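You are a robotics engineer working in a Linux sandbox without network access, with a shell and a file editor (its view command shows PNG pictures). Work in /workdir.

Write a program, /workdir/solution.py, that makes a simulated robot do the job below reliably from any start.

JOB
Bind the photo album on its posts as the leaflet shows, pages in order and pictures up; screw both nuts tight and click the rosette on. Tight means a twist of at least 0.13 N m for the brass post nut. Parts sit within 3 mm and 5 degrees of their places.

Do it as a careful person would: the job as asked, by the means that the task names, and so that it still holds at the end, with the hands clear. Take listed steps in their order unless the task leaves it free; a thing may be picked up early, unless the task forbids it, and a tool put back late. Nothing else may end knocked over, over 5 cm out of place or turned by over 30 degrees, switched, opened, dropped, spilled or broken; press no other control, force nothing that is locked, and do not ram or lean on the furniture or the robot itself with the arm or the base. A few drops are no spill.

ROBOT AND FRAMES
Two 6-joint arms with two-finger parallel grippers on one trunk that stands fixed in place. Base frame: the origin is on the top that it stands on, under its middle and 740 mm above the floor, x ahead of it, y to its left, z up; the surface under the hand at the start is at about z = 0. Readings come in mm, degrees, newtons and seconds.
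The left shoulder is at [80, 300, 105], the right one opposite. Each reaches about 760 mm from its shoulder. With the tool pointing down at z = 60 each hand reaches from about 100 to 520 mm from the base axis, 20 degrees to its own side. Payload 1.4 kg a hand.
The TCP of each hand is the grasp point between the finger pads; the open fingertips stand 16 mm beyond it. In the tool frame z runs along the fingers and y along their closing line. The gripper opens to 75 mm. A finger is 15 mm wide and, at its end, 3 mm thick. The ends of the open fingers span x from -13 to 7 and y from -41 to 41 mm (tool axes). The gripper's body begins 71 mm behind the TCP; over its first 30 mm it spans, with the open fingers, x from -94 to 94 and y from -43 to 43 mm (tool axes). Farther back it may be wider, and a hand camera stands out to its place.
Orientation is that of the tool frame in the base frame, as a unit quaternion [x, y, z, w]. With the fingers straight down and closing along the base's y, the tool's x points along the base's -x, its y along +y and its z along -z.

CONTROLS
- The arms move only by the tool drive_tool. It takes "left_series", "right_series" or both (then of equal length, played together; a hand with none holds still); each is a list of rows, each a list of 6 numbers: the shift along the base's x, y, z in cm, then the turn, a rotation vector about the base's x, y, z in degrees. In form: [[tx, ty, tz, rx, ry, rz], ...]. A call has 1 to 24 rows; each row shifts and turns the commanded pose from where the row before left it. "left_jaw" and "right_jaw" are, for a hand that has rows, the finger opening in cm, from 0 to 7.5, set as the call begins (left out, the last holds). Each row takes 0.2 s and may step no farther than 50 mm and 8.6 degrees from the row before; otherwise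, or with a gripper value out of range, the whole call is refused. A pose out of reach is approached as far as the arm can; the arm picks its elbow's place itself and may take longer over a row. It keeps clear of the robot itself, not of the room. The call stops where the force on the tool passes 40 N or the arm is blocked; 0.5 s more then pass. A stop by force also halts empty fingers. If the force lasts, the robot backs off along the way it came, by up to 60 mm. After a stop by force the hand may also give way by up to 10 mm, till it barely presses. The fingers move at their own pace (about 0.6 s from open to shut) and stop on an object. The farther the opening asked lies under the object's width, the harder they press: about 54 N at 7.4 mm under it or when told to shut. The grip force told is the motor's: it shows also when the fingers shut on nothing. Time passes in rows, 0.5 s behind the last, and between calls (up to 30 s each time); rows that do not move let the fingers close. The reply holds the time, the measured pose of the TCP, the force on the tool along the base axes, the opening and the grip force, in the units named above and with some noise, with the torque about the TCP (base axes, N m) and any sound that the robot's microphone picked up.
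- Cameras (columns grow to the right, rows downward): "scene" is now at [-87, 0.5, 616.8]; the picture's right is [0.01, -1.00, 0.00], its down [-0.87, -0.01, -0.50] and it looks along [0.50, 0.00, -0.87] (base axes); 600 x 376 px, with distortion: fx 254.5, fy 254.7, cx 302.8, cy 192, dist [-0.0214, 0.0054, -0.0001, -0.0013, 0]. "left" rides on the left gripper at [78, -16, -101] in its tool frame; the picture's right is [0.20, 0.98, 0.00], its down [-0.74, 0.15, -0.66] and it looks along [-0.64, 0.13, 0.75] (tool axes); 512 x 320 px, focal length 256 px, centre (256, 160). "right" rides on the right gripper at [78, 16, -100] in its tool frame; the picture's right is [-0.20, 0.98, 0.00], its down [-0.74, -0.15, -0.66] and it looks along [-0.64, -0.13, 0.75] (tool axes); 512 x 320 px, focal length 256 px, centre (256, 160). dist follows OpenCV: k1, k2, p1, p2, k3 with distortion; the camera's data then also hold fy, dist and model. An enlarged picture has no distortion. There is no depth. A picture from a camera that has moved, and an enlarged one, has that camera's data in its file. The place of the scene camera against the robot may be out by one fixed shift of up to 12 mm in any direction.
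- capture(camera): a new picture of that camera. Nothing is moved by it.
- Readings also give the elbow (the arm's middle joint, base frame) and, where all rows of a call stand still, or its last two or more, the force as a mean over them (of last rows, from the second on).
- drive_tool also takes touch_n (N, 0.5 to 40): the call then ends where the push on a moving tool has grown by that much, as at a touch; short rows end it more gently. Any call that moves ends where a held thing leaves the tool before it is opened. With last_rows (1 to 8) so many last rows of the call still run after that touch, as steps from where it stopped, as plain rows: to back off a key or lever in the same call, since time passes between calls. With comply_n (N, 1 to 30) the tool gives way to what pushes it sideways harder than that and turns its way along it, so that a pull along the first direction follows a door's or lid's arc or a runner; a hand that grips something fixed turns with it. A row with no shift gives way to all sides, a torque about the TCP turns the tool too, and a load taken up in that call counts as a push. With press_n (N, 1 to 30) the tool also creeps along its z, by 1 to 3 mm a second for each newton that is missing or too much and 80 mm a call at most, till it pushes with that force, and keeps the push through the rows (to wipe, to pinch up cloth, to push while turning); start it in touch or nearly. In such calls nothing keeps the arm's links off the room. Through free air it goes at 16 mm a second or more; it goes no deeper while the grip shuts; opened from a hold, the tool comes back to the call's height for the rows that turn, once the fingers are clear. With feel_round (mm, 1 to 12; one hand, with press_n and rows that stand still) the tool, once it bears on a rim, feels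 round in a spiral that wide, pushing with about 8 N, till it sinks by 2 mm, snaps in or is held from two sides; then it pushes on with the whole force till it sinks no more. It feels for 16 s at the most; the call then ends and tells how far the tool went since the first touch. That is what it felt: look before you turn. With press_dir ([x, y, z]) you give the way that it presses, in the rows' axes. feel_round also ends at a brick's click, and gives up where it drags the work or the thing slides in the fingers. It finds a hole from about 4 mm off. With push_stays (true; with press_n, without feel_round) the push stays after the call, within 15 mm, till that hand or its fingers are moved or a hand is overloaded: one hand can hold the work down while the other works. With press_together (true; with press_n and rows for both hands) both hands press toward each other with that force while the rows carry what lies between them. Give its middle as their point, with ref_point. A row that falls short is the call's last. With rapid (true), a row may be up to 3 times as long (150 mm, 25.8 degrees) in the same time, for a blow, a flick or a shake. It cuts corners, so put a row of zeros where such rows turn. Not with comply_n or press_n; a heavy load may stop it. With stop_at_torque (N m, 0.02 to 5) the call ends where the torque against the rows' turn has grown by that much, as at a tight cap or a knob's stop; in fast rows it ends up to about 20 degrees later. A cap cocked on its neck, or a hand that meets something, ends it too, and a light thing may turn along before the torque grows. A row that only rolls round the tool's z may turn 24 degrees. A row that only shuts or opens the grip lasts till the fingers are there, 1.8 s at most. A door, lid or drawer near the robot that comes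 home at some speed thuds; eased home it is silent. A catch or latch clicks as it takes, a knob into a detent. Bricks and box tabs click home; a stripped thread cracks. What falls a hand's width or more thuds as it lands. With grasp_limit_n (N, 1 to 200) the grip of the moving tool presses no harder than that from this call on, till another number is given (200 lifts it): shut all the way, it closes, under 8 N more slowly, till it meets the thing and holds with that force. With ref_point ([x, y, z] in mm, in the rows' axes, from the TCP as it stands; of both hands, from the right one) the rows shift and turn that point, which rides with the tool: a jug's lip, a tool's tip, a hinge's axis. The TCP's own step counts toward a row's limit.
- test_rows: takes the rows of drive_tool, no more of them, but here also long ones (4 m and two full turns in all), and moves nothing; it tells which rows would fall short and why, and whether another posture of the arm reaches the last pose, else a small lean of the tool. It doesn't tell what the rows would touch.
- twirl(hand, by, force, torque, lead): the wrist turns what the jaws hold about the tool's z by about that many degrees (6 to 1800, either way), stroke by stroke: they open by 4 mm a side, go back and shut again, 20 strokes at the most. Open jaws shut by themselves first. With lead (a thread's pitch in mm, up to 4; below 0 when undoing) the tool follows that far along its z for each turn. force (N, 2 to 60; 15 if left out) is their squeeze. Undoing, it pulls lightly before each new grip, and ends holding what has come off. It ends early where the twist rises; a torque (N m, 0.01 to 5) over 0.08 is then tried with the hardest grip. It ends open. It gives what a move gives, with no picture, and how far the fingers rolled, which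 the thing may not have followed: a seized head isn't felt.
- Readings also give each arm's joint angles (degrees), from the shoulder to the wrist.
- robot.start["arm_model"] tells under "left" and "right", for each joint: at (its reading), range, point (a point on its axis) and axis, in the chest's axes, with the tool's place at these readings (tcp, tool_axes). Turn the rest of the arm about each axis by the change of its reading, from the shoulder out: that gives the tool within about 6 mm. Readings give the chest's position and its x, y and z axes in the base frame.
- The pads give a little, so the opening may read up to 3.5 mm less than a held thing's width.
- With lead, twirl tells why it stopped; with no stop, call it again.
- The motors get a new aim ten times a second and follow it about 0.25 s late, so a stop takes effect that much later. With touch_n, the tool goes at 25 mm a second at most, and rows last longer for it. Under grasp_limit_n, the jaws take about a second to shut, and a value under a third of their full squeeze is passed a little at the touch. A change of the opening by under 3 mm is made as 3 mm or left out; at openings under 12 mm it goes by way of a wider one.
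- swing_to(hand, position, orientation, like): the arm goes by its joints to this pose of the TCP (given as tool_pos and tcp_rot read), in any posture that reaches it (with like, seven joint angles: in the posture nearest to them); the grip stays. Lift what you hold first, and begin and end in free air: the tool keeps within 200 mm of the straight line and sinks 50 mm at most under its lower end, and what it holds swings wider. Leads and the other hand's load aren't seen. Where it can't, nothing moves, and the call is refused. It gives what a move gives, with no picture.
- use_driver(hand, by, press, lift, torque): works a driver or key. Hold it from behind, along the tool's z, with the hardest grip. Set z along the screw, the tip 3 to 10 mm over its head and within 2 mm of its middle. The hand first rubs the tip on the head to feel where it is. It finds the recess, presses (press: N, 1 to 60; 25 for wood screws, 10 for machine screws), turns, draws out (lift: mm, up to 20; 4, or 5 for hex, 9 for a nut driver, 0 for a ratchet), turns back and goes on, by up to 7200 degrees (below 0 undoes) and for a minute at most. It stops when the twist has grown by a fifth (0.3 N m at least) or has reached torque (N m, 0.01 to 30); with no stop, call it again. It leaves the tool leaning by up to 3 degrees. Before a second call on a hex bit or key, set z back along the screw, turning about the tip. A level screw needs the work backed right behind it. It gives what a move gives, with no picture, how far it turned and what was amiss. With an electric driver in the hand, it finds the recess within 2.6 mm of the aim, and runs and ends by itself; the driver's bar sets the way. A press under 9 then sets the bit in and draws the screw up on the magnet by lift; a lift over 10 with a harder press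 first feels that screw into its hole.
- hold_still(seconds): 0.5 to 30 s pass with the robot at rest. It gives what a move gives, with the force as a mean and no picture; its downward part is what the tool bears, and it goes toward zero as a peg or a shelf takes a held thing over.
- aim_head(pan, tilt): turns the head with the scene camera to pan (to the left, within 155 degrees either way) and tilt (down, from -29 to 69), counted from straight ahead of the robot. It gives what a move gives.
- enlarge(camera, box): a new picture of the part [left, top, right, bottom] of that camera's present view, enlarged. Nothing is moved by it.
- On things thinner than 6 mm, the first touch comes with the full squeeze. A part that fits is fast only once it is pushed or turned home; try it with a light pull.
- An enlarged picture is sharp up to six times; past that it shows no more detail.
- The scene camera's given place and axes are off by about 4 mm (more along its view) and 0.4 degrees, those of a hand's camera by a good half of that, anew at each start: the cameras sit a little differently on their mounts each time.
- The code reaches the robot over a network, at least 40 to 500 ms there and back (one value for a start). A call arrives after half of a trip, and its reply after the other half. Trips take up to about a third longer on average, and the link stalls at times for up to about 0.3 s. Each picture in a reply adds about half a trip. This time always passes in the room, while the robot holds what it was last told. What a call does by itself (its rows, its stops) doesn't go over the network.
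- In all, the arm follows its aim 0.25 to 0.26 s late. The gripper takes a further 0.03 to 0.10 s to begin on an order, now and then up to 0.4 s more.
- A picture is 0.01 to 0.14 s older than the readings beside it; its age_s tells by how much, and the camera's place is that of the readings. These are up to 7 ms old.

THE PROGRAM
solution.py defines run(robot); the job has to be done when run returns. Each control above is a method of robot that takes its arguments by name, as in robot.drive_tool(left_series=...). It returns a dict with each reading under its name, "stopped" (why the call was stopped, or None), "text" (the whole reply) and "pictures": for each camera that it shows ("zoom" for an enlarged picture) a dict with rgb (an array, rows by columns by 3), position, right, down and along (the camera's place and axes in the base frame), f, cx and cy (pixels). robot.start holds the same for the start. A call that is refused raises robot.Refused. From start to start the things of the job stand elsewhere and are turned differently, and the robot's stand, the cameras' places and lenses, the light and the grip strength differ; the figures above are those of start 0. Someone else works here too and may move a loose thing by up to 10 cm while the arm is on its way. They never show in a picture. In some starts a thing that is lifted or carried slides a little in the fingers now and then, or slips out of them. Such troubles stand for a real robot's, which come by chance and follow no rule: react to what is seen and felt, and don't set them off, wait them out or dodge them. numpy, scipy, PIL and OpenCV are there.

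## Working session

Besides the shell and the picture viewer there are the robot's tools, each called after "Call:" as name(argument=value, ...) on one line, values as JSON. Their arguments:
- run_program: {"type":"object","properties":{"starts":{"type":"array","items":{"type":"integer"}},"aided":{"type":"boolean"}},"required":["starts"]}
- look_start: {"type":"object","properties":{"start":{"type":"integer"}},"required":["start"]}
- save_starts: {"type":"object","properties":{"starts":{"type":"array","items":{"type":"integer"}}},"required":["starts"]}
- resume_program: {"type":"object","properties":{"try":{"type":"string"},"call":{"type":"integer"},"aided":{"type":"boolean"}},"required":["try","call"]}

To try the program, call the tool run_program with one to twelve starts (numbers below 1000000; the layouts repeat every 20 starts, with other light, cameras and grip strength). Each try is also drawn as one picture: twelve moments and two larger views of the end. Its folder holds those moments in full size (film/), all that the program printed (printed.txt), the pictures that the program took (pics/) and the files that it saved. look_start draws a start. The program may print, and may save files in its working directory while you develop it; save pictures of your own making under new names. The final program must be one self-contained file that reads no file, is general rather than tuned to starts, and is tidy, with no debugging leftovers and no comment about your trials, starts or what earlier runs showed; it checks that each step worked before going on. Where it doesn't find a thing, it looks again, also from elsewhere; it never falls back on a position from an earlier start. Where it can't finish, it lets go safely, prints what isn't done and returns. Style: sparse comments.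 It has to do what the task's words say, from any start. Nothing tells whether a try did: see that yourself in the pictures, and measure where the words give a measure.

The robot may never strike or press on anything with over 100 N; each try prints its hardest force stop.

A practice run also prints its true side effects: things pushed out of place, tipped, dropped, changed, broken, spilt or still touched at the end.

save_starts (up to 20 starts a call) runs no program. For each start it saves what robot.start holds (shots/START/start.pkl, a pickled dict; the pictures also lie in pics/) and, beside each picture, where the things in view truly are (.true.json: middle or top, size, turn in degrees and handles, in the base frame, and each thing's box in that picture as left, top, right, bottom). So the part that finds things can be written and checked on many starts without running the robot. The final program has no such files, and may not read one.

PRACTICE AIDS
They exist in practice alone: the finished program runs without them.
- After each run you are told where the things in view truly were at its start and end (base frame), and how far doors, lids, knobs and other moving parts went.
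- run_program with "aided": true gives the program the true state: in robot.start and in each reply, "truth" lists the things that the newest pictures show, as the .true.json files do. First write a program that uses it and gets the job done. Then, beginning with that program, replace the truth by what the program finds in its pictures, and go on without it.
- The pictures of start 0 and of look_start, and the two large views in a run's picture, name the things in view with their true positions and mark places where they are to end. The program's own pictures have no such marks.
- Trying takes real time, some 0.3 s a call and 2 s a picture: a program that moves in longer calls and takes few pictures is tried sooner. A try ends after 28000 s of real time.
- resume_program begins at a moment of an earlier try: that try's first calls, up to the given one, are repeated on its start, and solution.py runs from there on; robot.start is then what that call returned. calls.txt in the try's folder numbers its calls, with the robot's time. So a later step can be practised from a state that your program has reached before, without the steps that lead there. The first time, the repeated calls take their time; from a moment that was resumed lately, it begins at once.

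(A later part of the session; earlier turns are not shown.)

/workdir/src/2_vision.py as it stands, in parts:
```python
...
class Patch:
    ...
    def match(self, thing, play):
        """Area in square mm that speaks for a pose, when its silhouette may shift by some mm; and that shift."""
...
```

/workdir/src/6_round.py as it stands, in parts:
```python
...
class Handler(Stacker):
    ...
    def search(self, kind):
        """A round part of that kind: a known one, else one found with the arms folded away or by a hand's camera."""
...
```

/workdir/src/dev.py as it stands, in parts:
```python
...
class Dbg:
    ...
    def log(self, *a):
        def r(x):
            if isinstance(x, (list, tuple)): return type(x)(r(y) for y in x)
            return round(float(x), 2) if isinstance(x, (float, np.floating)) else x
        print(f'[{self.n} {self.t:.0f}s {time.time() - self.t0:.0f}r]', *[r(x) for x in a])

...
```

Call:
run_program(starts=[220,221,222,223,225,226,227,228,229,230,233,235])

```text
start 220: the program ran to its end; ended at 1229 s after 953 calls; force stops 0; side effects: none; picture: runs/065_start220/film.png
truly, at the start (base frame, mm): blue album page middle [341.0, 282.0, 23.0], turned -90.0 degrees; brown spacer strip middle [255.0, -108.0, 21.0], turned -90.0 degrees; yellow album page middle [515.0, -108.0, 23.0], turned -90.0 degrees; brown spacer strip middle [305.0, -108.0, 21.0], turned -90.0 degrees; pink album page middle [515.0, 282.0, 23.0], turned -90.0 degrees; brown spacer strip middle [355.0, -108.0, 21.0], turned -90.0 degrees; green album page middle [254.0, 282.0, 23.0], turned -90.0 degrees; brown spacer strip middle [455.0, 87.0, 21.0], turned -90.0 degrees; orange album page middle [428.0, -108.0, 23.0], turned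 -90.0 degrees; brown spacer strip middle [505.0, 87.0, 21.0], turned -90.0 degrees; teal front cover middle [428.0, 282.0, 24.0], turned -90.0 degrees; brass post nut middle [187.0, 244.0, 10.0], turned -90.0 degrees; brass post nut middle [143.0, 143.0, 7.0], turned 139.0 degrees; red rosette stud middle [239.0, 66.0, 15.0], turned -153.0 degrees; letter e block middle [418.0, -282.0, 21.0], turned -93.0 degrees; heart block middle [344.0, -282.0, 21.0], turned -89.0 degrees
truly, at the end (base frame, mm): blue album page middle [350.0, 88.0, 17.0], turned -91.0 degrees; brown spacer strip middle [370.0, 88.0, 19.0], turned -91.0 degrees; yellow album page middle [350.0, 88.0, 24.0], turned -90.0 degrees; pink album page middle [350.0, 89.0, 31.0], turned -91.0 degrees; green album page middle [350.0, 89.0, 38.0], turned -91.0 degrees; brown spacer strip middle [370.0, 88.0, 40.0], turned -91.0 degrees; orange album page middle [350.0, 88.0, 45.0], turned -91.0 degrees; brown spacer strip middle [370.0, 88.0, 47.0], turned -91.0 degrees; teal front cover middle [350.0, 89.0, 54.0], turned -91.0 degrees; brass post nut middle [371.0, 138.0, 61.0], turned 178.0 degrees; brass post nut middle [370.0, 38.0, 61.0], turned 24.0 degrees; red rosette stud middle [342.0, 89.0, 60.0], turned 45.0 degrees; letter o block middle [270.0, -357.0, 21.0], turned -96.0 degrees; red ribbon spool middle [254.0, 439.0, 32.0], turned 0.0 degrees; letter t block middle [344.0, -357.0, 21.0], turned -87.0 degrees; letter k block middle [270.0, -282.0, 21.0], turned -85.0 degrees
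.1 16.8]
[946 1215s 2093r]    slid [-0.99 -0.23 -0.  ]
[946 1215s 2093r] depth [-0.14  0.   -5.75] (50, 0.66) [48, 50, 50, 50] []
The album is bound.
 real 2100s

start 221: the program ran to its end; ended at 1338 s after 1014 calls; force stops 0; side effects: none; picture: runs/065_start221/film.png
truly, at the start (base frame, mm): blue album page middle [341.0, 282.0, 23.0], turned -90.0 degrees; brown spacer strip middle [255.0, -108.0, 21.0], turned -90.0 degrees; yellow album page middle [515.0, -108.0, 23.0], turned -90.0 degrees; brown spacer strip middle [305.0, -108.0, 21.0], turned -90.0 degrees; pink album page middle [515.0, 282.0, 23.0], turned -90.0 degrees; brown spacer strip middle [355.0, -108.0, 21.0], turned -90.0 degrees; green album page middle [254.0, 282.0, 23.0], turned -90.0 degrees; brown spacer strip middle [455.0, 87.0, 21.0], turned -90.0 degrees; orange album page middle [428.0, -108.0, 23.0], turned -90.0 degrees; brown spacer strip middle [505.0, 87.0, 21.0], turned -90.0 degrees; teal front cover middle [428.0, 282.0, 24.0], turned -90.0 degrees; brass post nut middle [417.0, 146.0, 16.0], turned 123.0 degrees; brass post nut middle [406.0, 42.0, 16.0], turned -19.0 degrees; red rosette stud middle [162.0, -58.0, 6.0], turned -163.0 degrees; letter e block middle [418.0, -282.0, 21.0], turned -93.0 degrees; heart block middle [344.0, -282.0, 21.0], turned -89.0 degrees
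truly, at the end (base frame, mm): blue album page middle [350.0, 88.0, 17.0], turned -90.0 degrees; yellow album page middle [351.0, 88.0, 24.0], turned -91.0 degrees; pink album page middle [351.0, 88.0, 31.0], turned -90.0 degrees; green album page middle [351.0, 88.0, 38.0], turned -90.0 degrees; brown spacer strip middle [370.0, 88.0, 40.0], turned -90.0 degrees; orange album page middle [351.0, 88.0, 45.0], turned -90.0 degrees; brown spacer strip middle [370.0, 88.0, 47.0], turned -90.0 degrees; teal front cover middle [351.0, 88.0, 54.0], turned -90.0 degrees; brass post nut middle [371.0, 138.0, 61.0], turned -128.0 degrees; brass post nut middle [370.0, 38.0, 61.0], turned 172.0 degrees; red rosette stud middle [343.0, 88.0, 60.0], turned -99.0 degrees; letter o block middle [270.0, -357.0, 21.0], turned -96.0 degrees; red ribbon spool middle [254.0, 439.0, 32.0], turned 0.0 degrees; letter t block middle [344.0, -357.0, 21.0], turned -87.0 degrees; letter k block middle [270.0, -282.0, 21.0], turned -85.0 degrees; pink ribbon spool middle [254.0, 495.0, 32.0], turned 0.0 degrees
4.7 17.2]
[1007 1323s 2372r]    slid [0.24 2.95 0.02]
[1007 1323s 2372r] depth [ 0.01 -0.01 -6.2 ] (49, 0.64) [49, 49, 49, 49] []
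The album is bound.
 real 2379s

start 222: the program ran to its end; ended at 1303 s after 899 calls; force stops 0; side effects: none; picture: runs/065_start222/film.png
truly, at the start (base frame, mm): blue album page middle [341.0, 282.0, 23.0], turned -90.0 degrees; brown spacer strip middle [255.0, -108.0, 21.0], turned -90.0 degrees; yellow album page middle [515.0, -108.0, 23.0], turned -90.0 degrees; brown spacer strip middle [305.0, -108.0, 21.0], turned -90.0 degrees; pink album page middle [515.0, 282.0, 23.0], turned -90.0 degrees; brown spacer strip middle [355.0, -108.0, 21.0], turned -90.0 degrees; green album page middle [254.0, 282.0, 23.0], turned -90.0 degrees; brown spacer strip middle [455.0, 87.0, 21.0], turned -90.0 degrees; orange album page middle [428.0, -108.0, 23.0], turned -90.0 degrees; brown spacer strip middle [505.0, 87.0, 21.0], turned -90.0 degrees; teal front cover middle [428.0, 282.0, 24.0], turned -90.0 degrees; brass post nut middle [136.0, 124.0, 7.0], turned -26.0 degrees; brass post nut middle [273.0, 5.0, 16.0], turned 86.0 degrees; red rosette stud middle [217.0, 64.0, 15.0], turned 91.0 degrees; letter e block middle [418.0, -282.0, 21.0], turned -93.0 degrees; heart block middle [344.0, -282.0, 21.0], turned -89.0 degrees
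truly, at the end (base frame, mm): blue album page middle [350.0, 87.0, 17.0], turned -91.0 degrees; yellow album page middle [350.0, 87.0, 24.0], turned -90.0 degrees; pink album page middle [350.0, 88.0, 31.0], turned -90.0 degrees; green album page middle [350.0, 88.0, 38.0], turned -90.0 degrees; brown spacer strip middle [370.0, 88.0, 40.0], turned -90.0 degrees; orange album page middle [350.0, 88.0, 45.0], turned -90.0 degrees; brown spacer strip middle [370.0, 88.0, 47.0], turned -90.0 degrees; teal front cover middle [350.0, 88.0, 54.0], turned -90.0 degrees; brass post nut middle [370.0, 38.0, 61.0], turned -121.0 degrees; brass post nut middle [370.0, 138.0, 61.0], turned 76.0 degrees; red rosette stud middle [343.0, 88.0, 60.0], turned 137.0 degrees; letter o block middle [270.0, -357.0, 21.0], turned -96.0 degrees; red ribbon spool middle [254.0, 439.0, 32.0], turned 0.0 degrees; letter t block middle [344.0, -357.0, 21.0], turned -87.0 degrees; letter k block middle [270.0, -282.0, 21.0], turned -85.0 degrees; pink ribbon spool middle [254.0, 495.0, 32.0], turned 0.0 degrees
.8 14.1]
[892 1287s 1961r]    slid [-0.26  0.15  0.01]
[892 1287s 1961r] depth [-0.21  0.01 -5.81] (48, 0.62) [48, 47, 47, 48] []
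The album is bound.
 real 1969s

start 223: the program ran to its end; ended at 1046 s after 915 calls; force stops 0; side effects: none; picture: runs/065_start223/film.png
truly, at the start (base frame, mm): blue album page middle [341.0, 282.0, 23.0], turned -90.0 degrees; brown spacer strip middle [255.0, -108.0, 21.0], turned -90.0 degrees; yellow album page middle [515.0, -108.0, 23.0], turned -90.0 degrees; brown spacer strip middle [305.0, -108.0, 21.0], turned -90.0 degrees; pink album page middle [515.0, 282.0, 23.0], turned -90.0 degrees; brown spacer strip middle [355.0, -108.0, 21.0], turned -90.0 degrees; green album page middle [254.0, 282.0, 23.0], turned -90.0 degrees; brown spacer strip middle [455.0, 87.0, 21.0], turned -90.0 degrees; orange album page middle [428.0, -108.0, 23.0], turned -90.0 degrees; brown spacer strip middle [505.0, 87.0, 21.0], turned -90.0 degrees; teal front cover middle [428.0, 282.0, 24.0], turned -90.0 degrees; brass post nut middle [217.0, 35.0, 16.0], turned -146.0 degrees; brass post nut middle [218.0, -8.0, 16.0], turned 121.0 degrees; red rosette stud middle [132.0, 161.0, 6.0], turned 73.0 degrees; letter e block middle [418.0, -282.0, 21.0], turned -93.0 degrees; heart block middle [344.0, -282.0, 21.0], turned -89.0 degrees
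truly, at the end (base frame, mm): blue album page middle [350.0, 88.0, 17.0], turned -91.0 degrees; yellow album page middle [350.0, 87.0, 24.0], turned -91.0 degrees; pink album page middle [350.0, 87.0, 31.0], turned -90.0 degrees; green album page middle [350.0, 87.0, 38.0], turned -90.0 degrees; brown spacer strip middle [370.0, 88.0, 40.0], turned -90.0 degrees; orange album page middle [350.0, 88.0, 45.0], turned -90.0 degrees; brown spacer strip middle [370.0, 88.0, 47.0], turned -90.0 degrees; teal front cover middle [350.0, 87.0, 54.0], turned -90.0 degrees; brass post nut middle [371.0, 137.0, 61.0], turned 2.0 degrees; brass post nut middle [370.0, 37.0, 61.0], turned 129.0 degrees; red rosette stud middle [342.0, 87.0, 60.0], turned 16.0 degrees; letter o block middle [270.0, -357.0, 21.0], turned -96.0 degrees; red ribbon spool middle [254.0, 439.0, 32.0], turned 0.0 degrees; letter t block middle [344.0, -357.0, 21.0], turned -87.0 degrees; letter k block middle [270.0, -282.0, 21.0], turned -85.0 degrees; pink ribbon spool middle [254.0, 495.0, 32.0], turned 0.0 degrees
 -1.9 18.4]
[908 1032s 1770r]    slid [0.02 0.28 0.01]
[908 1032s 1770r] depth [-0.25  0.05 -5.79] (49, 0.65) [49, 49, 49, 49] []
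The album is bound.
 real 1777s

start 225: the program ran to its end; ended at 1421 s after 928 calls; force stops 0; side effects: none; picture: runs/065_start225/film.png
truly, at the start (base frame, mm): blue album page middle [341.0, 282.0, 23.0], turned -90.0 degrees; brown spacer strip middle [255.0, -108.0, 21.0], turned -90.0 degrees; yellow album page middle [515.0, -108.0, 23.0], turned -90.0 degrees; brown spacer strip middle [305.0, -108.0, 21.0], turned -90.0 degrees; pink album page middle [515.0, 282.0, 23.0], turned -90.0 degrees; brown spacer strip middle [355.0, -108.0, 21.0], turned -90.0 degrees; green album page middle [254.0, 282.0, 23.0], turned -90.0 degrees; brown spacer strip middle [455.0, 87.0, 21.0], turned -90.0 degrees; orange album page middle [428.0, -108.0, 23.0], turned -90.0 degrees; brown spacer strip middle [505.0, 87.0, 21.0], turned -90.0 degrees; teal front cover middle [428.0, 282.0, 24.0], turned -90.0 degrees; brass post nut middle [123.0, -18.0, 7.0], turned 163.0 degrees; brass post nut middle [147.0, 60.0, 7.0], turned 19.0 degrees; red rosette stud middle [236.0, 22.0, 15.0], turned 78.0 degrees; letter e block middle [418.0, -282.0, 21.0], turned -93.0 degrees; heart block middle [344.0, -282.0, 21.0], turned -89.0 degrees
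truly, at the end (base frame, mm): blue album page middle [350.0, 88.0, 17.0], turned -90.0 degrees; yellow album page middle [350.0, 88.0, 24.0], turned -90.0 degrees; pink album page middle [350.0, 87.0, 31.0], turned -90.0 degrees; green album page middle [349.0, 88.0, 38.0], turned -90.0 degrees; brown spacer strip middle [370.0, 88.0, 40.0], turned -90.0 degrees; orange album page middle [349.0, 87.0, 45.0], turned -90.0 degrees; brown spacer strip middle [369.0, 88.0, 47.0], turned -90.0 degrees; teal front cover middle [350.0, 88.0, 54.0], turned -90.0 degrees; brass post nut middle [370.0, 38.0, 61.0], turned -27.0 degrees; brass post nut middle [370.0, 138.0, 61.0], turned 9.0 degrees; red rosette stud middle [342.0, 88.0, 60.0], turned -72.0 degrees; letter o block middle [270.0, -357.0, 21.0], turned -96.0 degrees; red ribbon spool middle [254.0, 439.0, 32.0], turned 0.0 degrees; letter t block middle [344.0, -357.0, 21.0], turned -87.0 degrees; letter k block middle [270.0, -282.0, 21.0], turned -85.0 degrees; pink ribbon spool middle [254.0, 495.0, 32.0], turned 0.0 degrees
 -1.8 16.8]
[921 1404s 2034r]    slid [0.04 0.81 0.02]
[921 1404s 2034r] depth [-0.2   0.04 -5.84] (48, 0.63) [48, 48, 47, 47] []
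The album is bound.
 real 2043s

start 226: the program ran to its end; ended at 1040 s after 855 calls; force stops 0; side effects: none; picture: runs/065_start226/film.png
truly, at the start (base frame, mm): blue album page middle [341.0, 382.0, 23.0], turned -90.0 degrees; brown spacer strip middle [255.0, -8.0, 21.0], turned -90.0 degrees; yellow album page middle [515.0, -8.0, 23.0], turned -90.0 degrees; brown spacer strip middle [305.0, -8.0, 21.0], turned -90.0 degrees; pink album page middle [515.0, 382.0, 23.0], turned -90.0 degrees; brown spacer strip middle [355.0, -8.0, 21.0], turned -90.0 degrees; green album page middle [254.0, 382.0, 23.0], turned -90.0 degrees; brown spacer strip middle [455.0, 187.0, 21.0], turned -90.0 degrees; orange album page middle [428.0, -8.0, 23.0], turned -90.0 degrees; brown spacer strip middle [505.0, 187.0, 21.0], turned -90.0 degrees; teal front cover middle [428.0, 382.0, 24.0], turned -90.0 degrees; brass post nut middle [91.0, 82.0, 7.0], turned 12.0 degrees; brass post nut middle [239.0, 256.0, 16.0], turned 104.0 degrees; red rosette stud middle [175.0, 58.0, 6.0], turned 102.0 degrees; letter w block middle [418.0, -257.0, 21.0], turned -91.0 degrees; letter t block middle [344.0, -257.0, 21.0], turned -87.0 degrees
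truly, at the end (base frame, mm): blue album page middle [350.0, 188.0, 17.0], turned -90.0 degrees; yellow album page middle [350.0, 189.0, 24.0], turned -90.0 degrees; pink album page middle [350.0, 189.0, 31.0], turned -90.0 degrees; green album page middle [350.0, 189.0, 38.0], turned -90.0 degrees; brown spacer strip middle [370.0, 189.0, 40.0], turned -90.0 degrees; orange album page middle [350.0, 189.0, 45.0], turned -90.0 degrees; brown spacer strip middle [370.0, 189.0, 47.0], turned -90.0 degrees; teal front cover middle [351.0, 189.0, 54.0], turned -90.0 degrees; brass post nut middle [370.0, 138.0, 61.0], turned -84.0 degrees; brass post nut middle [370.0, 238.0, 61.0], turned -47.0 degrees; red rosette stud middle [343.0, 189.0, 60.0], turned 165.0 degrees; iron chase middle [350.0, -417.0, 17.0], turned -90.0 degrees; letter o block middle [270.0, -257.0, 21.0], turned -96.0 degrees; green project board middle [380.0, -417.0, 9.0], turned -90.0 degrees; letter t block middle [344.0, -257.0, 21.0], turned -87.0 degrees; red ribbon spool middle [254.0, 539.0, 32.0], turned 0.0 degrees
.7 21.2]
[847 1025s 1763r]    slid [-0.61  0.2   0.02]
[847 1025s 1763r] depth [-0.16  0.01 -5.78] (49, 0.64) [49, 49, 49, 49] []
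The album is bound.
 real 1771s

start 227: the program ran to its end; ended at 1389 s after 930 calls; force stops 0; side effects: none; picture: runs/065_start227/film.png
truly, at the start (base frame, mm): blue album page middle [341.0, 282.0, 23.0], turned -90.0 degrees; brown spacer strip middle [255.0, -108.0, 21.0], turned -90.0 degrees; yellow album page middle [515.0, -108.0, 23.0], turned -90.0 degrees; brown spacer strip middle [305.0, -108.0, 21.0], turned -90.0 degrees; pink album page middle [515.0, 282.0, 23.0], turned -90.0 degrees; brown spacer strip middle [355.0, -108.0, 21.0], turned -90.0 degrees; green album page middle [254.0, 282.0, 23.0], turned -90.0 degrees; brown spacer strip middle [455.0, 87.0, 21.0], turned -90.0 degrees; orange album page middle [428.0, -108.0, 23.0], turned -90.0 degrees; brown spacer strip middle [505.0, 87.0, 21.0], turned -90.0 degrees; teal front cover middle [428.0, 282.0, 24.0], turned -90.0 degrees; brass post nut middle [233.0, 161.0, 16.0], turned 57.0 degrees; brass post nut middle [102.0, 176.0, 7.0], turned 30.0 degrees; red rosette stud middle [116.0, 55.0, 6.0], turned -49.0 degrees; letter e block middle [418.0, -282.0, 21.0], turned -93.0 degrees; heart block middle [344.0, -282.0, 21.0], turned -89.0 degrees
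truly, at the end (base frame, mm): blue album page middle [351.0, 88.0, 17.0], turned -91.0 degrees; yellow album page middle [350.0, 87.0, 24.0], turned -90.0 degrees; pink album page middle [350.0, 88.0, 31.0], turned -90.0 degrees; green album page middle [350.0, 88.0, 38.0], turned -90.0 degrees; brown spacer strip middle [371.0, 88.0, 40.0], turned -91.0 degrees; orange album page middle [351.0, 88.0, 45.0], turned -91.0 degrees; brown spacer strip middle [370.0, 88.0, 47.0], turned -90.0 degrees; teal front cover middle [350.0, 88.0, 54.0], turned -90.0 degrees; brass post nut middle [371.0, 137.0, 61.0], turned -38.0 degrees; brass post nut middle [370.0, 37.0, 61.0], turned -84.0 degrees; red rosette stud middle [342.0, 88.0, 60.0], turned -136.0 degrees; letter o block middle [270.0, -357.0, 21.0], turned -96.0 degrees; red ribbon spool middle [254.0, 439.0, 32.0], turned 0.0 degrees; letter t block middle [344.0, -357.0, 21.0], turned -87.0 degrees; letter k block middle [270.0, -282.0, 21.0], turned -85.0 degrees; pink ribbon spool middle [254.0, 495.0, 32.0], turned 0.0 degrees
.6 11.8]
[923 1372s 2171r]    slid [-0.16  0.77  0.02]
[923 1372s 2171r] depth [-0.15  0.02 -5.87] (51, 0.65) [50, 51, 51, 51] []
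The album is bound.
 real 2179s

start 228: the program ran to its end; ended at 1077 s after 901 calls; force stops 0; side effects: none; picture: runs/065_start228/film.png
truly, at the start (base frame, mm): blue album page middle [291.0, 332.0, 23.0], turned -90.0 degrees; brown spacer strip middle [205.0, -58.0, 21.0], turned -90.0 degrees; yellow album page middle [465.0, -58.0, 23.0], turned -90.0 degrees; brown spacer strip middle [255.0, -58.0, 21.0], turned -90.0 degrees; pink album page middle [465.0, 332.0, 23.0], turned -90.0 degrees; brown spacer strip middle [305.0, -58.0, 21.0], turned -90.0 degrees; green album page middle [204.0, 332.0, 23.0], turned -90.0 degrees; brown spacer strip middle [405.0, 137.0, 21.0], turned -90.0 degrees; orange album page middle [378.0, -58.0, 23.0], turned -90.0 degrees; brown spacer strip middle [455.0, 137.0, 21.0], turned -90.0 degrees; teal front cover middle [378.0, 332.0, 24.0], turned -90.0 degrees; brass post nut middle [235.0, 187.0, 16.0], turned 126.0 degrees; brass post nut middle [98.0, 20.0, 7.0], turned 13.0 degrees; red rosette stud middle [151.0, 46.0, 15.0], turned -76.0 degrees; letter w block middle [368.0, -307.0, 21.0], turned -91.0 degrees; letter n block middle [442.0, -307.0, 21.0], turned -95.0 degrees
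truly, at the end (base frame, mm): blue album page middle [300.0, 138.0, 17.0], turned -91.0 degrees; yellow album page middle [300.0, 138.0, 24.0], turned -91.0 degrees; pink album page middle [299.0, 138.0, 31.0], turned -91.0 degrees; green album page middle [300.0, 138.0, 38.0], turned -91.0 degrees; brown spacer strip middle [320.0, 138.0, 40.0], turned -91.0 degrees; orange album page middle [300.0, 138.0, 45.0], turned -91.0 degrees; brown spacer strip middle [320.0, 138.0, 47.0], turned -91.0 degrees; teal front cover middle [300.0, 139.0, 54.0], turned -90.0 degrees; brass post nut middle [320.0, 188.0, 61.0], turned -54.0 degrees; brass post nut middle [320.0, 88.0, 61.0], turned -159.0 degrees; red rosette stud middle [292.0, 139.0, 60.0], turned -16.0 degrees; letter t block middle [294.0, -307.0, 21.0], turned -87.0 degrees; letter o block middle [220.0, -307.0, 21.0], turned -96.0 degrees; iron chase middle [300.0, -467.0, 17.0], turned -90.0 degrees; letter w block middle [368.0, -307.0, 21.0], turned -91.0 degrees; red ribbon spool middle [204.0, 489.0, 32.0], turned 0.0 degrees
.8 16.6]
[895 1065s 1893r]    slid [-0.46 -0.3   0.01]
[895 1065s 1893r] depth [-0.24  0.03 -5.7 ] (48, 0.63) [48, 48, 48, 48] []
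The album is bound.
 real 1898s

start 229: the program ran to its end; ended at 1239 s after 932 calls; force stops 0; side effects: none; picture: runs/065_start229/film.png
truly, at the start (base frame, mm): blue album page middle [291.0, 332.0, 23.0], turned -90.0 degrees; brown spacer strip middle [205.0, -58.0, 21.0], turned -90.0 degrees; yellow album page middle [465.0, -58.0, 23.0], turned -90.0 degrees; brown spacer strip middle [255.0, -58.0, 21.0], turned -90.0 degrees; pink album page middle [465.0, 332.0, 23.0], turned -90.0 degrees; brown spacer strip middle [305.0, -58.0, 21.0], turned -90.0 degrees; green album page middle [204.0, 332.0, 23.0], turned -90.0 degrees; brown spacer strip middle [405.0, 137.0, 21.0], turned -90.0 degrees; orange album page middle [378.0, -58.0, 23.0], turned -90.0 degrees; brown spacer strip middle [455.0, 137.0, 21.0], turned -90.0 degrees; teal front cover middle [378.0, 332.0, 24.0], turned -90.0 degrees; brass post nut middle [162.0, 134.0, 16.0], turned 23.0 degrees; brass post nut middle [231.0, 200.0, 16.0], turned -19.0 degrees; red rosette stud middle [365.0, 198.0, 15.0], turned 31.0 degrees; letter w block middle [368.0, -307.0, 21.0], turned -91.0 degrees; letter n block middle [442.0, -307.0, 21.0], turned -95.0 degrees
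truly, at the end (base frame, mm): blue album page middle [300.0, 138.0, 17.0], turned -90.0 degrees; yellow album page middle [300.0, 137.0, 24.0], turned -90.0 degrees; pink album page middle [301.0, 137.0, 31.0], turned -90.0 degrees; green album page middle [300.0, 138.0, 38.0], turned -90.0 degrees; brown spacer strip middle [320.0, 137.0, 40.0], turned -90.0 degrees; orange album page middle [300.0, 137.0, 45.0], turned -90.0 degrees; brown spacer strip middle [320.0, 137.0, 47.0], turned -90.0 degrees; teal front cover middle [300.0, 138.0, 54.0], turned -90.0 degrees; brass post nut middle [320.0, 88.0, 61.0], turned -127.0 degrees; brass post nut middle [320.0, 188.0, 61.0], turned -74.0 degrees; red rosette stud middle [292.0, 138.0, 60.0], turned -77.0 degrees; letter t block middle [294.0, -307.0, 21.0], turned -87.0 degrees; letter o block middle [220.0, -307.0, 21.0], turned -96.0 degrees; iron chase middle [300.0, -467.0, 17.0], turned -90.0 degrees; letter w block middle [368.0, -307.0, 21.0], turned -91.0 degrees; green project board middle [330.0, -467.0, 9.0], turned -90.0 degrees
.7 15.6]
[925 1224s 2081r]    slid [-0.89 -0.57 -0.  ]
[925 1224s 2082r] depth [-0.09 -0.03 -5.71] (48, 0.63) [48, 48, 48, 48] []
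The album is bound.
 real 2089s

start 230: the program ran to its end; ended at 1488 s after 976 calls; force stops 0; side effects: none; picture: runs/065_start230/film.png
truly, at the start (base frame, mm): blue album page middle [341.0, 482.0, 23.0], turned -90.0 degrees; brown spacer strip middle [255.0, 92.0, 21.0], turned -90.0 degrees; yellow album page middle [515.0, 92.0, 23.0], turned -90.0 degrees; brown spacer strip middle [305.0, 92.0, 21.0], turned -90.0 degrees; pink album page middle [515.0, 482.0, 23.0], turned -90.0 degrees; brown spacer strip middle [355.0, 92.0, 21.0], turned -90.0 degrees; green album page middle [254.0, 482.0, 23.0], turned -90.0 degrees; brown spacer strip middle [455.0, 287.0, 21.0], turned -90.0 degrees; orange album page middle [428.0, 92.0, 23.0], turned -90.0 degrees; brown spacer strip middle [505.0, 287.0, 21.0], turned -90.0 degrees; teal front cover middle [428.0, 482.0, 24.0], turned -90.0 degrees; brass post nut middle [74.0, 446.0, 7.0], turned -21.0 degrees; brass post nut middle [298.0, 345.0, 16.0], turned -178.0 degrees; red rosette stud middle [291.0, 289.0, 15.0], turned 30.0 degrees; iron chase middle [350.0, -317.0, 17.0], turned -90.0 degrees; green project board middle [380.0, -317.0, 9.0], turned -90.0 degrees
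truly, at the end (base frame, mm): blue album page middle [349.0, 287.0, 17.0], turned -91.0 degrees; yellow album page middle [349.0, 288.0, 24.0], turned -91.0 degrees; pink album page middle [349.0, 289.0, 31.0], turned -90.0 degrees; green album page middle [349.0, 287.0, 38.0], turned -90.0 degrees; brown spacer strip middle [370.0, 288.0, 40.0], turned -90.0 degrees; orange album page middle [350.0, 288.0, 45.0], turned -90.0 degrees; brown spacer strip middle [370.0, 288.0, 47.0], turned -90.0 degrees; teal front cover middle [350.0, 289.0, 54.0], turned -90.0 degrees; brass post nut middle [370.0, 338.0, 61.0], turned 61.0 degrees; brass post nut middle [369.0, 238.0, 61.0], turned 31.0 degrees; red rosette stud middle [342.0, 289.0, 60.0], turned -78.0 degrees; iron chase middle [350.0, -317.0, 17.0], turned -90.0 degrees; teal back cover middle [350.0, 288.0, 37.0], turned -90.0 degrees; green project board middle [380.0, -317.0, 9.0], turned -90.0 degrees; grey project board middle [380.0, 287.0, 10.0], turned -90.0 degrees; wooden spacing bar middle [485.0, -317.0, 23.0], turned -90.0 degrees
.  14. ]
[968 1471s 2237r]    slid [-0.19 -0.68 -0.01]
[968 1471s 2237r] depth [-0.17  0.   -5.77] (49, 0.64) [49, 49, 49, 49] []
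The album is bound.
 real 2244s

start 233: the program ran to its end; ended at 1094 s after 879 calls; force stops 0; side effects: none; picture: runs/065_start233/film.png
truly, at the start (base frame, mm): blue album page middle [341.0, 282.0, 23.0], turned -90.0 degrees; brown spacer strip middle [255.0, -108.0, 21.0], turned -90.0 degrees; yellow album page middle [515.0, -108.0, 23.0], turned -90.0 degrees; brown spacer strip middle [305.0, -108.0, 21.0], turned -90.0 degrees; pink album page middle [515.0, 282.0, 23.0], turned -90.0 degrees; brown spacer strip middle [355.0, -108.0, 21.0], turned -90.0 degrees; green album page middle [254.0, 282.0, 23.0], turned -90.0 degrees; brown spacer strip middle [455.0, 87.0, 21.0], turned -90.0 degrees; orange album page middle [428.0, -108.0, 23.0], turned -90.0 degrees; brown spacer strip middle [505.0, 87.0, 21.0], turned -90.0 degrees; teal front cover middle [428.0, 282.0, 24.0], turned -90.0 degrees; brass post nut middle [272.0, 76.0, 16.0], turned 33.0 degrees; brass post nut middle [177.0, 243.0, 7.0], turned -30.0 degrees; red rosette stud middle [75.0, -105.0, 6.0], turned 173.0 degrees; letter e block middle [418.0, -282.0, 21.0], turned -93.0 degrees; heart block middle [344.0, -282.0, 21.0], turned -89.0 degrees
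truly, at the end (base frame, mm): blue album page middle [351.0, 88.0, 17.0], turned -90.0 degrees; yellow album page middle [351.0, 88.0, 24.0], turned -90.0 degrees; pink album page middle [351.0, 87.0, 31.0], turned -90.0 degrees; green album page middle [351.0, 89.0, 38.0], turned -90.0 degrees; brown spacer strip middle [371.0, 88.0, 40.0], turned -90.0 degrees; orange album page middle [350.0, 87.0, 45.0], turned -90.0 degrees; brown spacer strip middle [370.0, 89.0, 47.0], turned -90.0 degrees; teal front cover middle [351.0, 88.0, 54.0], turned -90.0 degrees; brass post nut middle [371.0, 138.0, 61.0], turned 28.0 degrees; brass post nut middle [371.0, 38.0, 61.0], turned 177.0 degrees; red rosette stud middle [343.0, 88.0, 60.0], turned 45.0 degrees; letter o block middle [270.0, -357.0, 21.0], turned -96.0 degrees; red ribbon spool middle [254.0, 439.0, 32.0], turned 0.0 degrees; letter t block middle [344.0, -357.0, 21.0], turned -87.0 degrees; letter k block middle [270.0, -282.0, 21.0], turned -85.0 degrees; pink ribbon spool middle [254.0, 495.0, 32.0], turned 0.0 degrees
 -2.1 15.3]
[872 1080s 1752r]    slid [0.07 1.05 0.02]
[872 1080s 1752r] depth [-0.15  0.03 -5.87] (49, 0.64) [49, 49, 49, 49] []
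The album is bound.
 real 1759s

start 235: the program ran to its end; ended at 1449 s after 907 calls; force stops 0; side effects: none; picture: runs/065_start235/film.png
truly, at the start (base frame, mm): blue album page middle [341.0, 282.0, 23.0], turned -90.0 degrees; brown spacer strip middle [255.0, -108.0, 21.0], turned -90.0 degrees; yellow album page middle [515.0, -108.0, 23.0], turned -90.0 degrees; brown spacer strip middle [305.0, -108.0, 21.0], turned -90.0 degrees; pink album page middle [515.0, 282.0, 23.0], turned -90.0 degrees; brown spacer strip middle [355.0, -108.0, 21.0], turned -90.0 degrees; green album page middle [254.0, 282.0, 23.0], turned -90.0 degrees; brown spacer strip middle [455.0, 87.0, 21.0], turned -90.0 degrees; orange album page middle [428.0, -108.0, 23.0], turned -90.0 degrees; brown spacer strip middle [505.0, 87.0, 21.0], turned -90.0 degrees; teal front cover middle [428.0, 282.0, 24.0], turned -90.0 degrees; brass post nut middle [286.0, 99.0, 16.0], turned -144.0 degrees; brass post nut middle [175.0, 113.0, 7.0], turned 140.0 degrees; red rosette stud middle [85.0, -94.0, 6.0], turned 11.0 degrees; letter e block middle [418.0, -282.0, 21.0], turned -93.0 degrees; heart block middle [344.0, -282.0, 21.0], turned -89.0 degrees
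truly, at the end (base frame, mm): blue album page middle [351.0, 87.0, 17.0], turned -91.0 degrees; yellow album page middle [351.0, 88.0, 24.0], turned -91.0 degrees; pink album page middle [351.0, 88.0, 31.0], turned -90.0 degrees; green album page middle [350.0, 88.0, 38.0], turned -90.0 degrees; brown spacer strip middle [370.0, 88.0, 40.0], turned -91.0 degrees; orange album page middle [351.0, 89.0, 45.0], turned -91.0 degrees; brown spacer strip middle [370.0, 88.0, 47.0], turned -90.0 degrees; teal front cover middle [351.0, 88.0, 54.0], turned -90.0 degrees; brass post nut middle [371.0, 138.0, 61.0], turned -149.0 degrees; brass post nut middle [370.0, 38.0, 61.0], turned 2.0 degrees; red rosette stud middle [343.0, 88.0, 60.0], turned -106.0 degrees; letter o block middle [270.0, -357.0, 21.0], turned -96.0 degrees; red ribbon spool middle [254.0, 439.0, 32.0], turned 0.0 degrees; letter t block middle [344.0, -357.0, 21.0], turned -87.0 degrees; letter k block middle [270.0, -282.0, 21.0], turned -85.0 degrees; pink ribbon spool middle [254.0, 495.0, 32.0], turned 0.0 degrees
.9 18.7]
[900 1432s 1944r]    slid [-0.29  0.74  0.01]
[900 1432s 1944r] depth [-0.2   0.02 -5.78] (48, 0.63) [48, 48, 48, 48] []
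The album is bound.
 real 1952s
```

```bash
cd /workdir; python3 /tmp/puton.py 065 | cut -c1-420; grep -h -E "^Trouble|^While|reply (left|right) stopped" runs/065_*/log.txt | cut -c1-160 | sort | uniq -c; grep -c "CAUGHT" runs/065_*/log.txt | tr '\n' ' '; grep -l -E "^Trouble" runs/065_*/log.txt; grep -h "thud" runs/065_*/log.txt | cut -c1-150
```

```text
nut 27 lengths [0 0 0 0 2 6 5 8 1 3 2]
other 9 lengths [0 0 0 0 0 6 3]
caught 19 mean [-0.09 -0.  ] r [0.29 0.81 0.93 1.54 2.41]
went 22 after mean [ 0.11  0.3  -3.01] sd [0.34 0.43 1.22]
final [ 0.29  0.28 -6.01] [0.38 0.58 0.46]
065_start220 611 (-3.1,-0.3,0.5) (-0.6,-0.3,2.5) (-1.1,0.6,-0.2) (1.4,1.1,-0.4) (1.9,-0.1,-0.4) (0.7,0.6,-0.4) (0.7,0.7,-0.4) (0.2,-0.5,-4.3) (0.5,-1.0,-6.0) slid -0.3
065_start228 616 (-1.8,1.1,2.3) (-1.3,0.7,1.3) (1.2,0.4,2.1) (0.9,0.4,1.6) (0.4,0.1,1.7) (-0.1,0.3,-0.1) (0.6,-0.3,-1.8) (-0.3,0.2,-3.8) (-0.5,-0.2,-5.3) slid -0.3
065_start221 974 (-0.6,1.0,1.6) (-0.1,1.0,1.8) (1.1,-0.5,3.3) (1.5,-0.8,3.5) (-0.6,1.1,0.7) (-0.6,1.2,-1.9) (-0.4,0.8,-2.4) (0.5,-0.6,-5.9) slid -1.0
065_start223 615 (-1.0,0.6,1.7) (-0.7,0.6,1.8) (1.3,0.9,1.7) (0.8,0.9,2.4) (0.6,0.7,2.1) (-0.8,-0.5,2.8) (-0.5,-0.7,-0.5) (0.2,0.3,-5.6) slid -0.6
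      1 Trouble with the pink part: the pink part is not seen in the fingers.
runs/065_start220/log.txt:13 runs/065_start221/log.txt:25 runs/065_start222/log.txt:10 runs/065_start223/log.txt:7 runs/065_start225/log.txt:10 runs/065_start226/log.txt:8 runs/065_start227/log.txt:11 runs/065_start228/log.txt:10 runs/065_start229/log.txt:10 runs/065_start230/log.txt:1 runs/065_start233/log.txt:7 runs/065_start235/log.txt:5 runs/065_start230/log.txt
```

View /workdir/runs/065_start230/film.png

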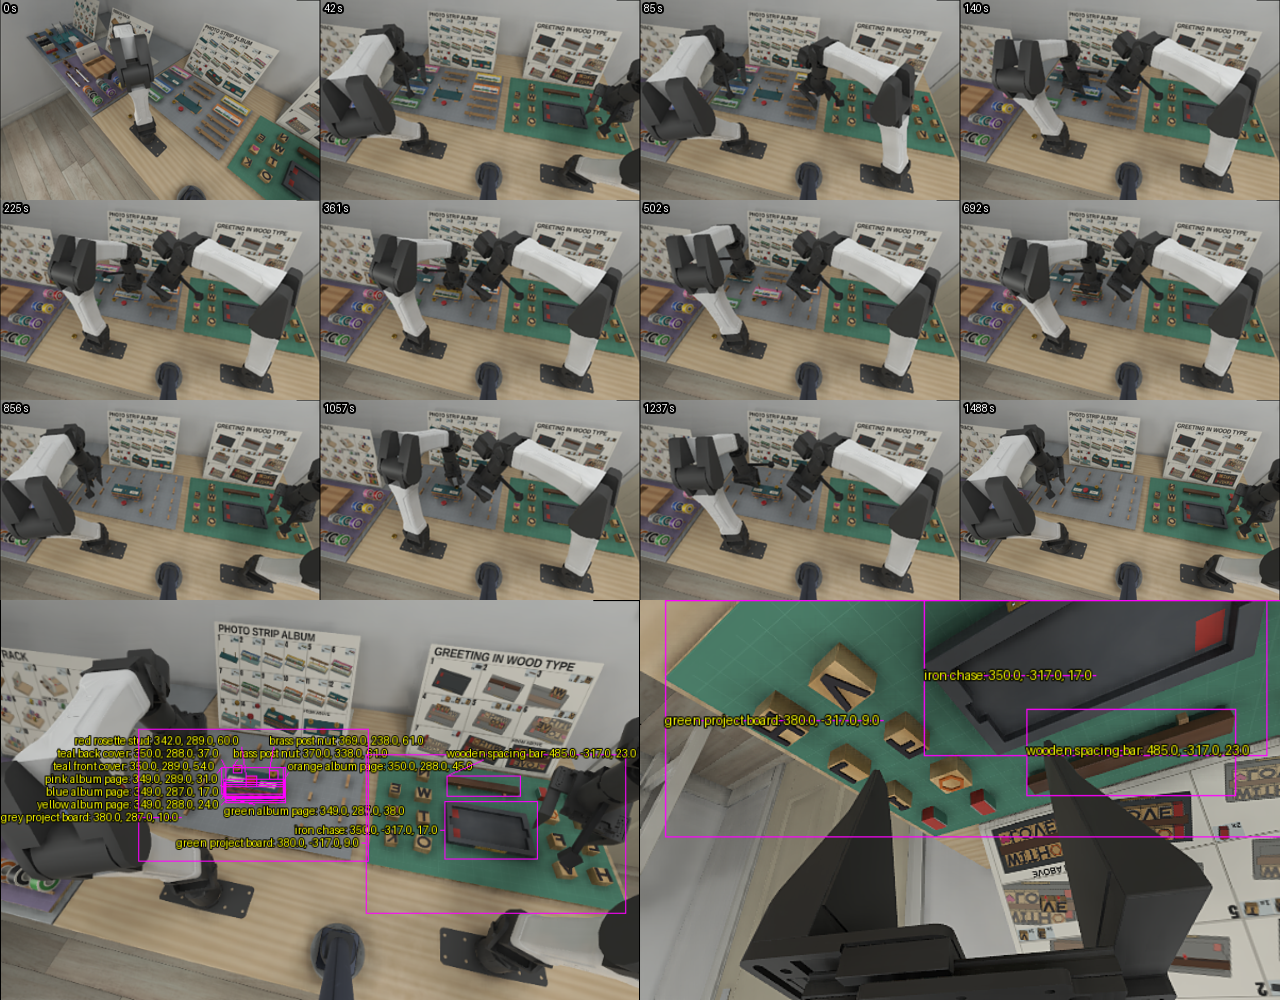

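```bash
cd /workdir; cp -r src /tmp/src_bak12; grep -n -B22 -A22 "^Trouble" runs/065_start230/log.txt | cut -c1-230
```

```text
265-[286 390s 527r] hanging 6.0 [-0.52  0.08  2.82 -0.36  0.03  0.21] [(86, 0.43), (81, 0.54)]
266-[286 390s 527r] hanging 12.0 [ 0.24  0.59 10.67  0.26  0.07 -0.3 ] [(17, 0.08), (16, 0.11)]
267-[286 390s 527r] hanging 18.0 [ 0.17  0.12 18.   -0.41  0.08 -0.12] [(13, 0.06), (17, 0.11)]
268-[286 390s 527r] hanging 24.0 [ 0.67  0.05 23.14 -0.78  0.06 -0.02] [(14, 0.07), (11, 0.08)]
269-[286 390s 527r] hanging 30.0 [-0.13  0.42 29.45 -0.31  0.01 -0.08] [(13, 0.06), (14, 0.1)]
270-[286 390s 527r] hanging 36.0 [-0.34 -0.   35.21  0.01 -0.02 -0.23] [(19, 0.09), (11, 0.07)]
271-[286 390s 527r] SAVED 286
272-[286 390s 527r] grips pink left -6.44 [ 0.   -1.14 13.46] 90.0 10.0 75
273-[288 393s 529r] locate left 0 (129, 0.93)
274-[288 393s 529r] cam left miss [ 0.9   0.24  0.69  0.09  0.14 -0.03] sd [1.18 1.11 0.98]
275-[288 393s 529r] refind pink [ 0.09  0.29  1.81 -0.03 -0.02 -0.14] (231, 0.97) [1.0, 1.0]
276-[290 396s 531r] locate left 0 (97, 0.71)
277-[290 396s 531r] locate left 4 (107, 0.77)
278-[290 396s 531r] cam left miss [ 4.81 -0.29  6.82 -2.46 -0.68  1.32] sd [1.91 5.   2.51]
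279-[290 396s 531r] refind pink [ 3.79 -0.99  6.82 -0.67 -0.09  1.94] (265, 0.94) [1.0, 1.0]
280-[294 402s 533r] at grip [ 1.38  0.98  2.15  0.33 -0.14  0.01] [-2.3 -0.1  0. ]
281-[295 404s 537r] gripped pink 55.2 [3.1 0.9 3.3]
282-[299 409s 543r] in hand [ 1.05  1.63  0.1  -1.53 -0.8  -0.1 ] (208, 0.91) 55.0
283-[301 409s 545r] posts [346.42 292.68   9.  ] 0.13 [(28, 0.97), (29, 0.94)] top [ 0.53  0.71 15.77  0.02 -0.5  -0.1 ] [(181, 0.91), (100, 0.62)]
284-[304 413s 548r]    track [-1.68 -2.93 -3.23 -0.28  0.92 -0.43] [(35, 0.16), (0, 0.0)] sd [1.93 1.43 2.26 1.21 1.6  1.07]
285-[307 415s 551r]    track [-0.73 -2.32 -0.91 -2.87  1.76  0.38] [(38, 0.18), (5, 0.02)] sd [1.29 1.43 1.52 0.59 0.98 0.51]
286-[310 418s 553r]    track [-1.62 -2.44 -1.07 -2.74  1.18 -0.28] [(38, 0.17), (3, 0.01)] sd [1.32 1.45 1.57 0.62 0.97 0.52]
287:Trouble with the pink part: the pink part is not seen in the fingers.
288-[311 420s 555r] TROUBLE all last):
289-  File "solution.py", line 2012, in work
290-    step(*arguments)
291-    ~~~~^^^^^^^^^^^^
292-  File "solution.py", line 1473, in add
293-    self.thread(arm, arm.load)
294-    ~~~~~~~~~~~^^^^^^^^^^^^^^^
295-  File "solution.py", line 1404, in thread
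296-    self.insert(arm, thing)
297-    ~~~~~~~~~~~^^^^^^^^^^^^
298-  File "solution.py", line 1360, in insert
299-    self.track(arm, thing, abs(stride) > 8)
300-    ~~~~~~~~~~^^^^^^^^^^^^^^^^^^^^^^^^^^^^^
301-  File "solution.py", line 1348, in track
302-    raise Trouble(f'the {thing.kind} part is not seen in the fingers')
303-<run_path>.Trouble: the pink part is not seen in the fingers
304-
305-[316 429s 562r] SAVED 316
306-[320 437s 569r] locate right 0 (357, 0.73)
307-[320 437s 569r] cam right miss [-0.72 -0.19  0.4  -0.06 -0.06  0.  ] sd [0.69 0.56 1.06]
308-[321 437s 569r] in hand [-0.02  0.05  0.02 -0.04 -0.    0.03] (209, 0.92) 55.0
309-[323 437s 571r] posts [346.4  292.62   9.  ] 0.09 [(28, 0.97), (29, 0.94)] top [ 0.5   0.75 15.82 -0.   -0.64 -0.08] [(182, 0.91), (102, 0.62)]
```

```bash
cd /workdir; cat > /tmp/loc.py <<'E'
import re,glob,numpy as np
np.set_printoptions(precision=1,suppress=True,linewidth=170)
rows=[];n0=0
for f in sorted(glob.glob('/workdir/runs/0[56]*/log.txt')):
    L=open(f).read().split('\n')
    for i,l in enumerate(L):
        m=re.match(r'\[(\d+) .*locate (\w+) 0 \((\d+), ([\d.]+)\)',l)
        if m:
            n0+=1
            m2=re.match(r'\[(\d+) .*locate (\w+) 4 \((\d+), ([\d.]+)\)',L[i+1])
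            if m2:
                c=re.search(r'cam \w+ miss \[([^]]*)\]',L[i+2])
                rows.append((f.split('/')[-2],int(m[1]),int(m[3]),float(m[4]),int(m2[3]),float(m2[4]),np.array(c[1].split(),float) if c else None))
print(n0,len(rows),sum(r[6] is not None for r in rows))
for r in rows:
    if r[6] is not None: print(*r)
print([ (r[2],r[3]) for r in rows if r[6] is None][:60])
E
python3 /tmp/loc.py | cut -c1-900 | tail -50
```

```text
2701 637 9
052_start82 573 96 0.67 100 0.69 [-0.7 -0.   0.4  0.1 -0.  -0.1]
052_start87 418 154 0.45 159 0.46 [ 0.8  0.8 -1.   0.3  0.3 -0.1]
052_start94 246 91 0.61 114 0.76 [ 3.5  0.2 -5.2 -0.4  4.   0.1]
053_start100 161 118 0.42 126 0.45 [ 0.9 -1.1 -0.9  0.2  0.2 -0.2]
053_start111 824 79 0.71 104 0.94 [-2.9 -2.8  4.2 -0.3  1.1  1. ]
056_start121 482 145 0.42 169 0.48 [ 0.   0.8  0.3  0.3  0.2 -0.2]
063_start180 171 120 0.44 131 0.47 [ 1.9  2.2  3.  -1.4 -0.2  0.7]
065_start222 513 93 0.57 100 0.62 [-2.1 -1.2  3.4  0.5 -1.2 -0.1]
065_start230 290 97 0.71 107 0.77 [ 4.8 -0.3  6.8 -2.5 -0.7  1.3]
[(63, 0.59), (60, 0.54), (64, 0.6), (65, 0.59), (106, 0.39), (61, 0.43), (76, 0.61), (26, 0.67), (82, 0.58), (21, 0.24), (0, 0.0), (0, 0.0), (73, 0.66), (75, 0.66), (57, 0.51), (51, 0.46), (52, 0.47), (46, 0.42), (54, 0.49), (54, 0.49), (89, 0.62), (79, 0.64), (22, 0.63), (93, 0.61), (37, 0.45), (0, 0.0), (0, 0.0), (83, 0.75), (57, 0.51), (50, 0.45), (122, 0.42), (67, 0.47), (87, 0.66), (27, 0.55), (97, 0.63), (48, 0.59), (0, 0.0), (0, 0.0), (68, 0.61), (57, 0.51), (60, 0.55), (116, 0.44), (73, 0.49), (93, 0.73), (26, 0.59), (82, 0.57), (41, 0.44), (0, 0.0), (0, 0.0), (87, 0.78), (60, 0.54), (55, 0.5), (67, 0.47), (70, 0.63), (22, 0.65), (57, 0.7), (0, 0.0), (0, 0.0), (80, 0.71), (54, 0.48)]
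```

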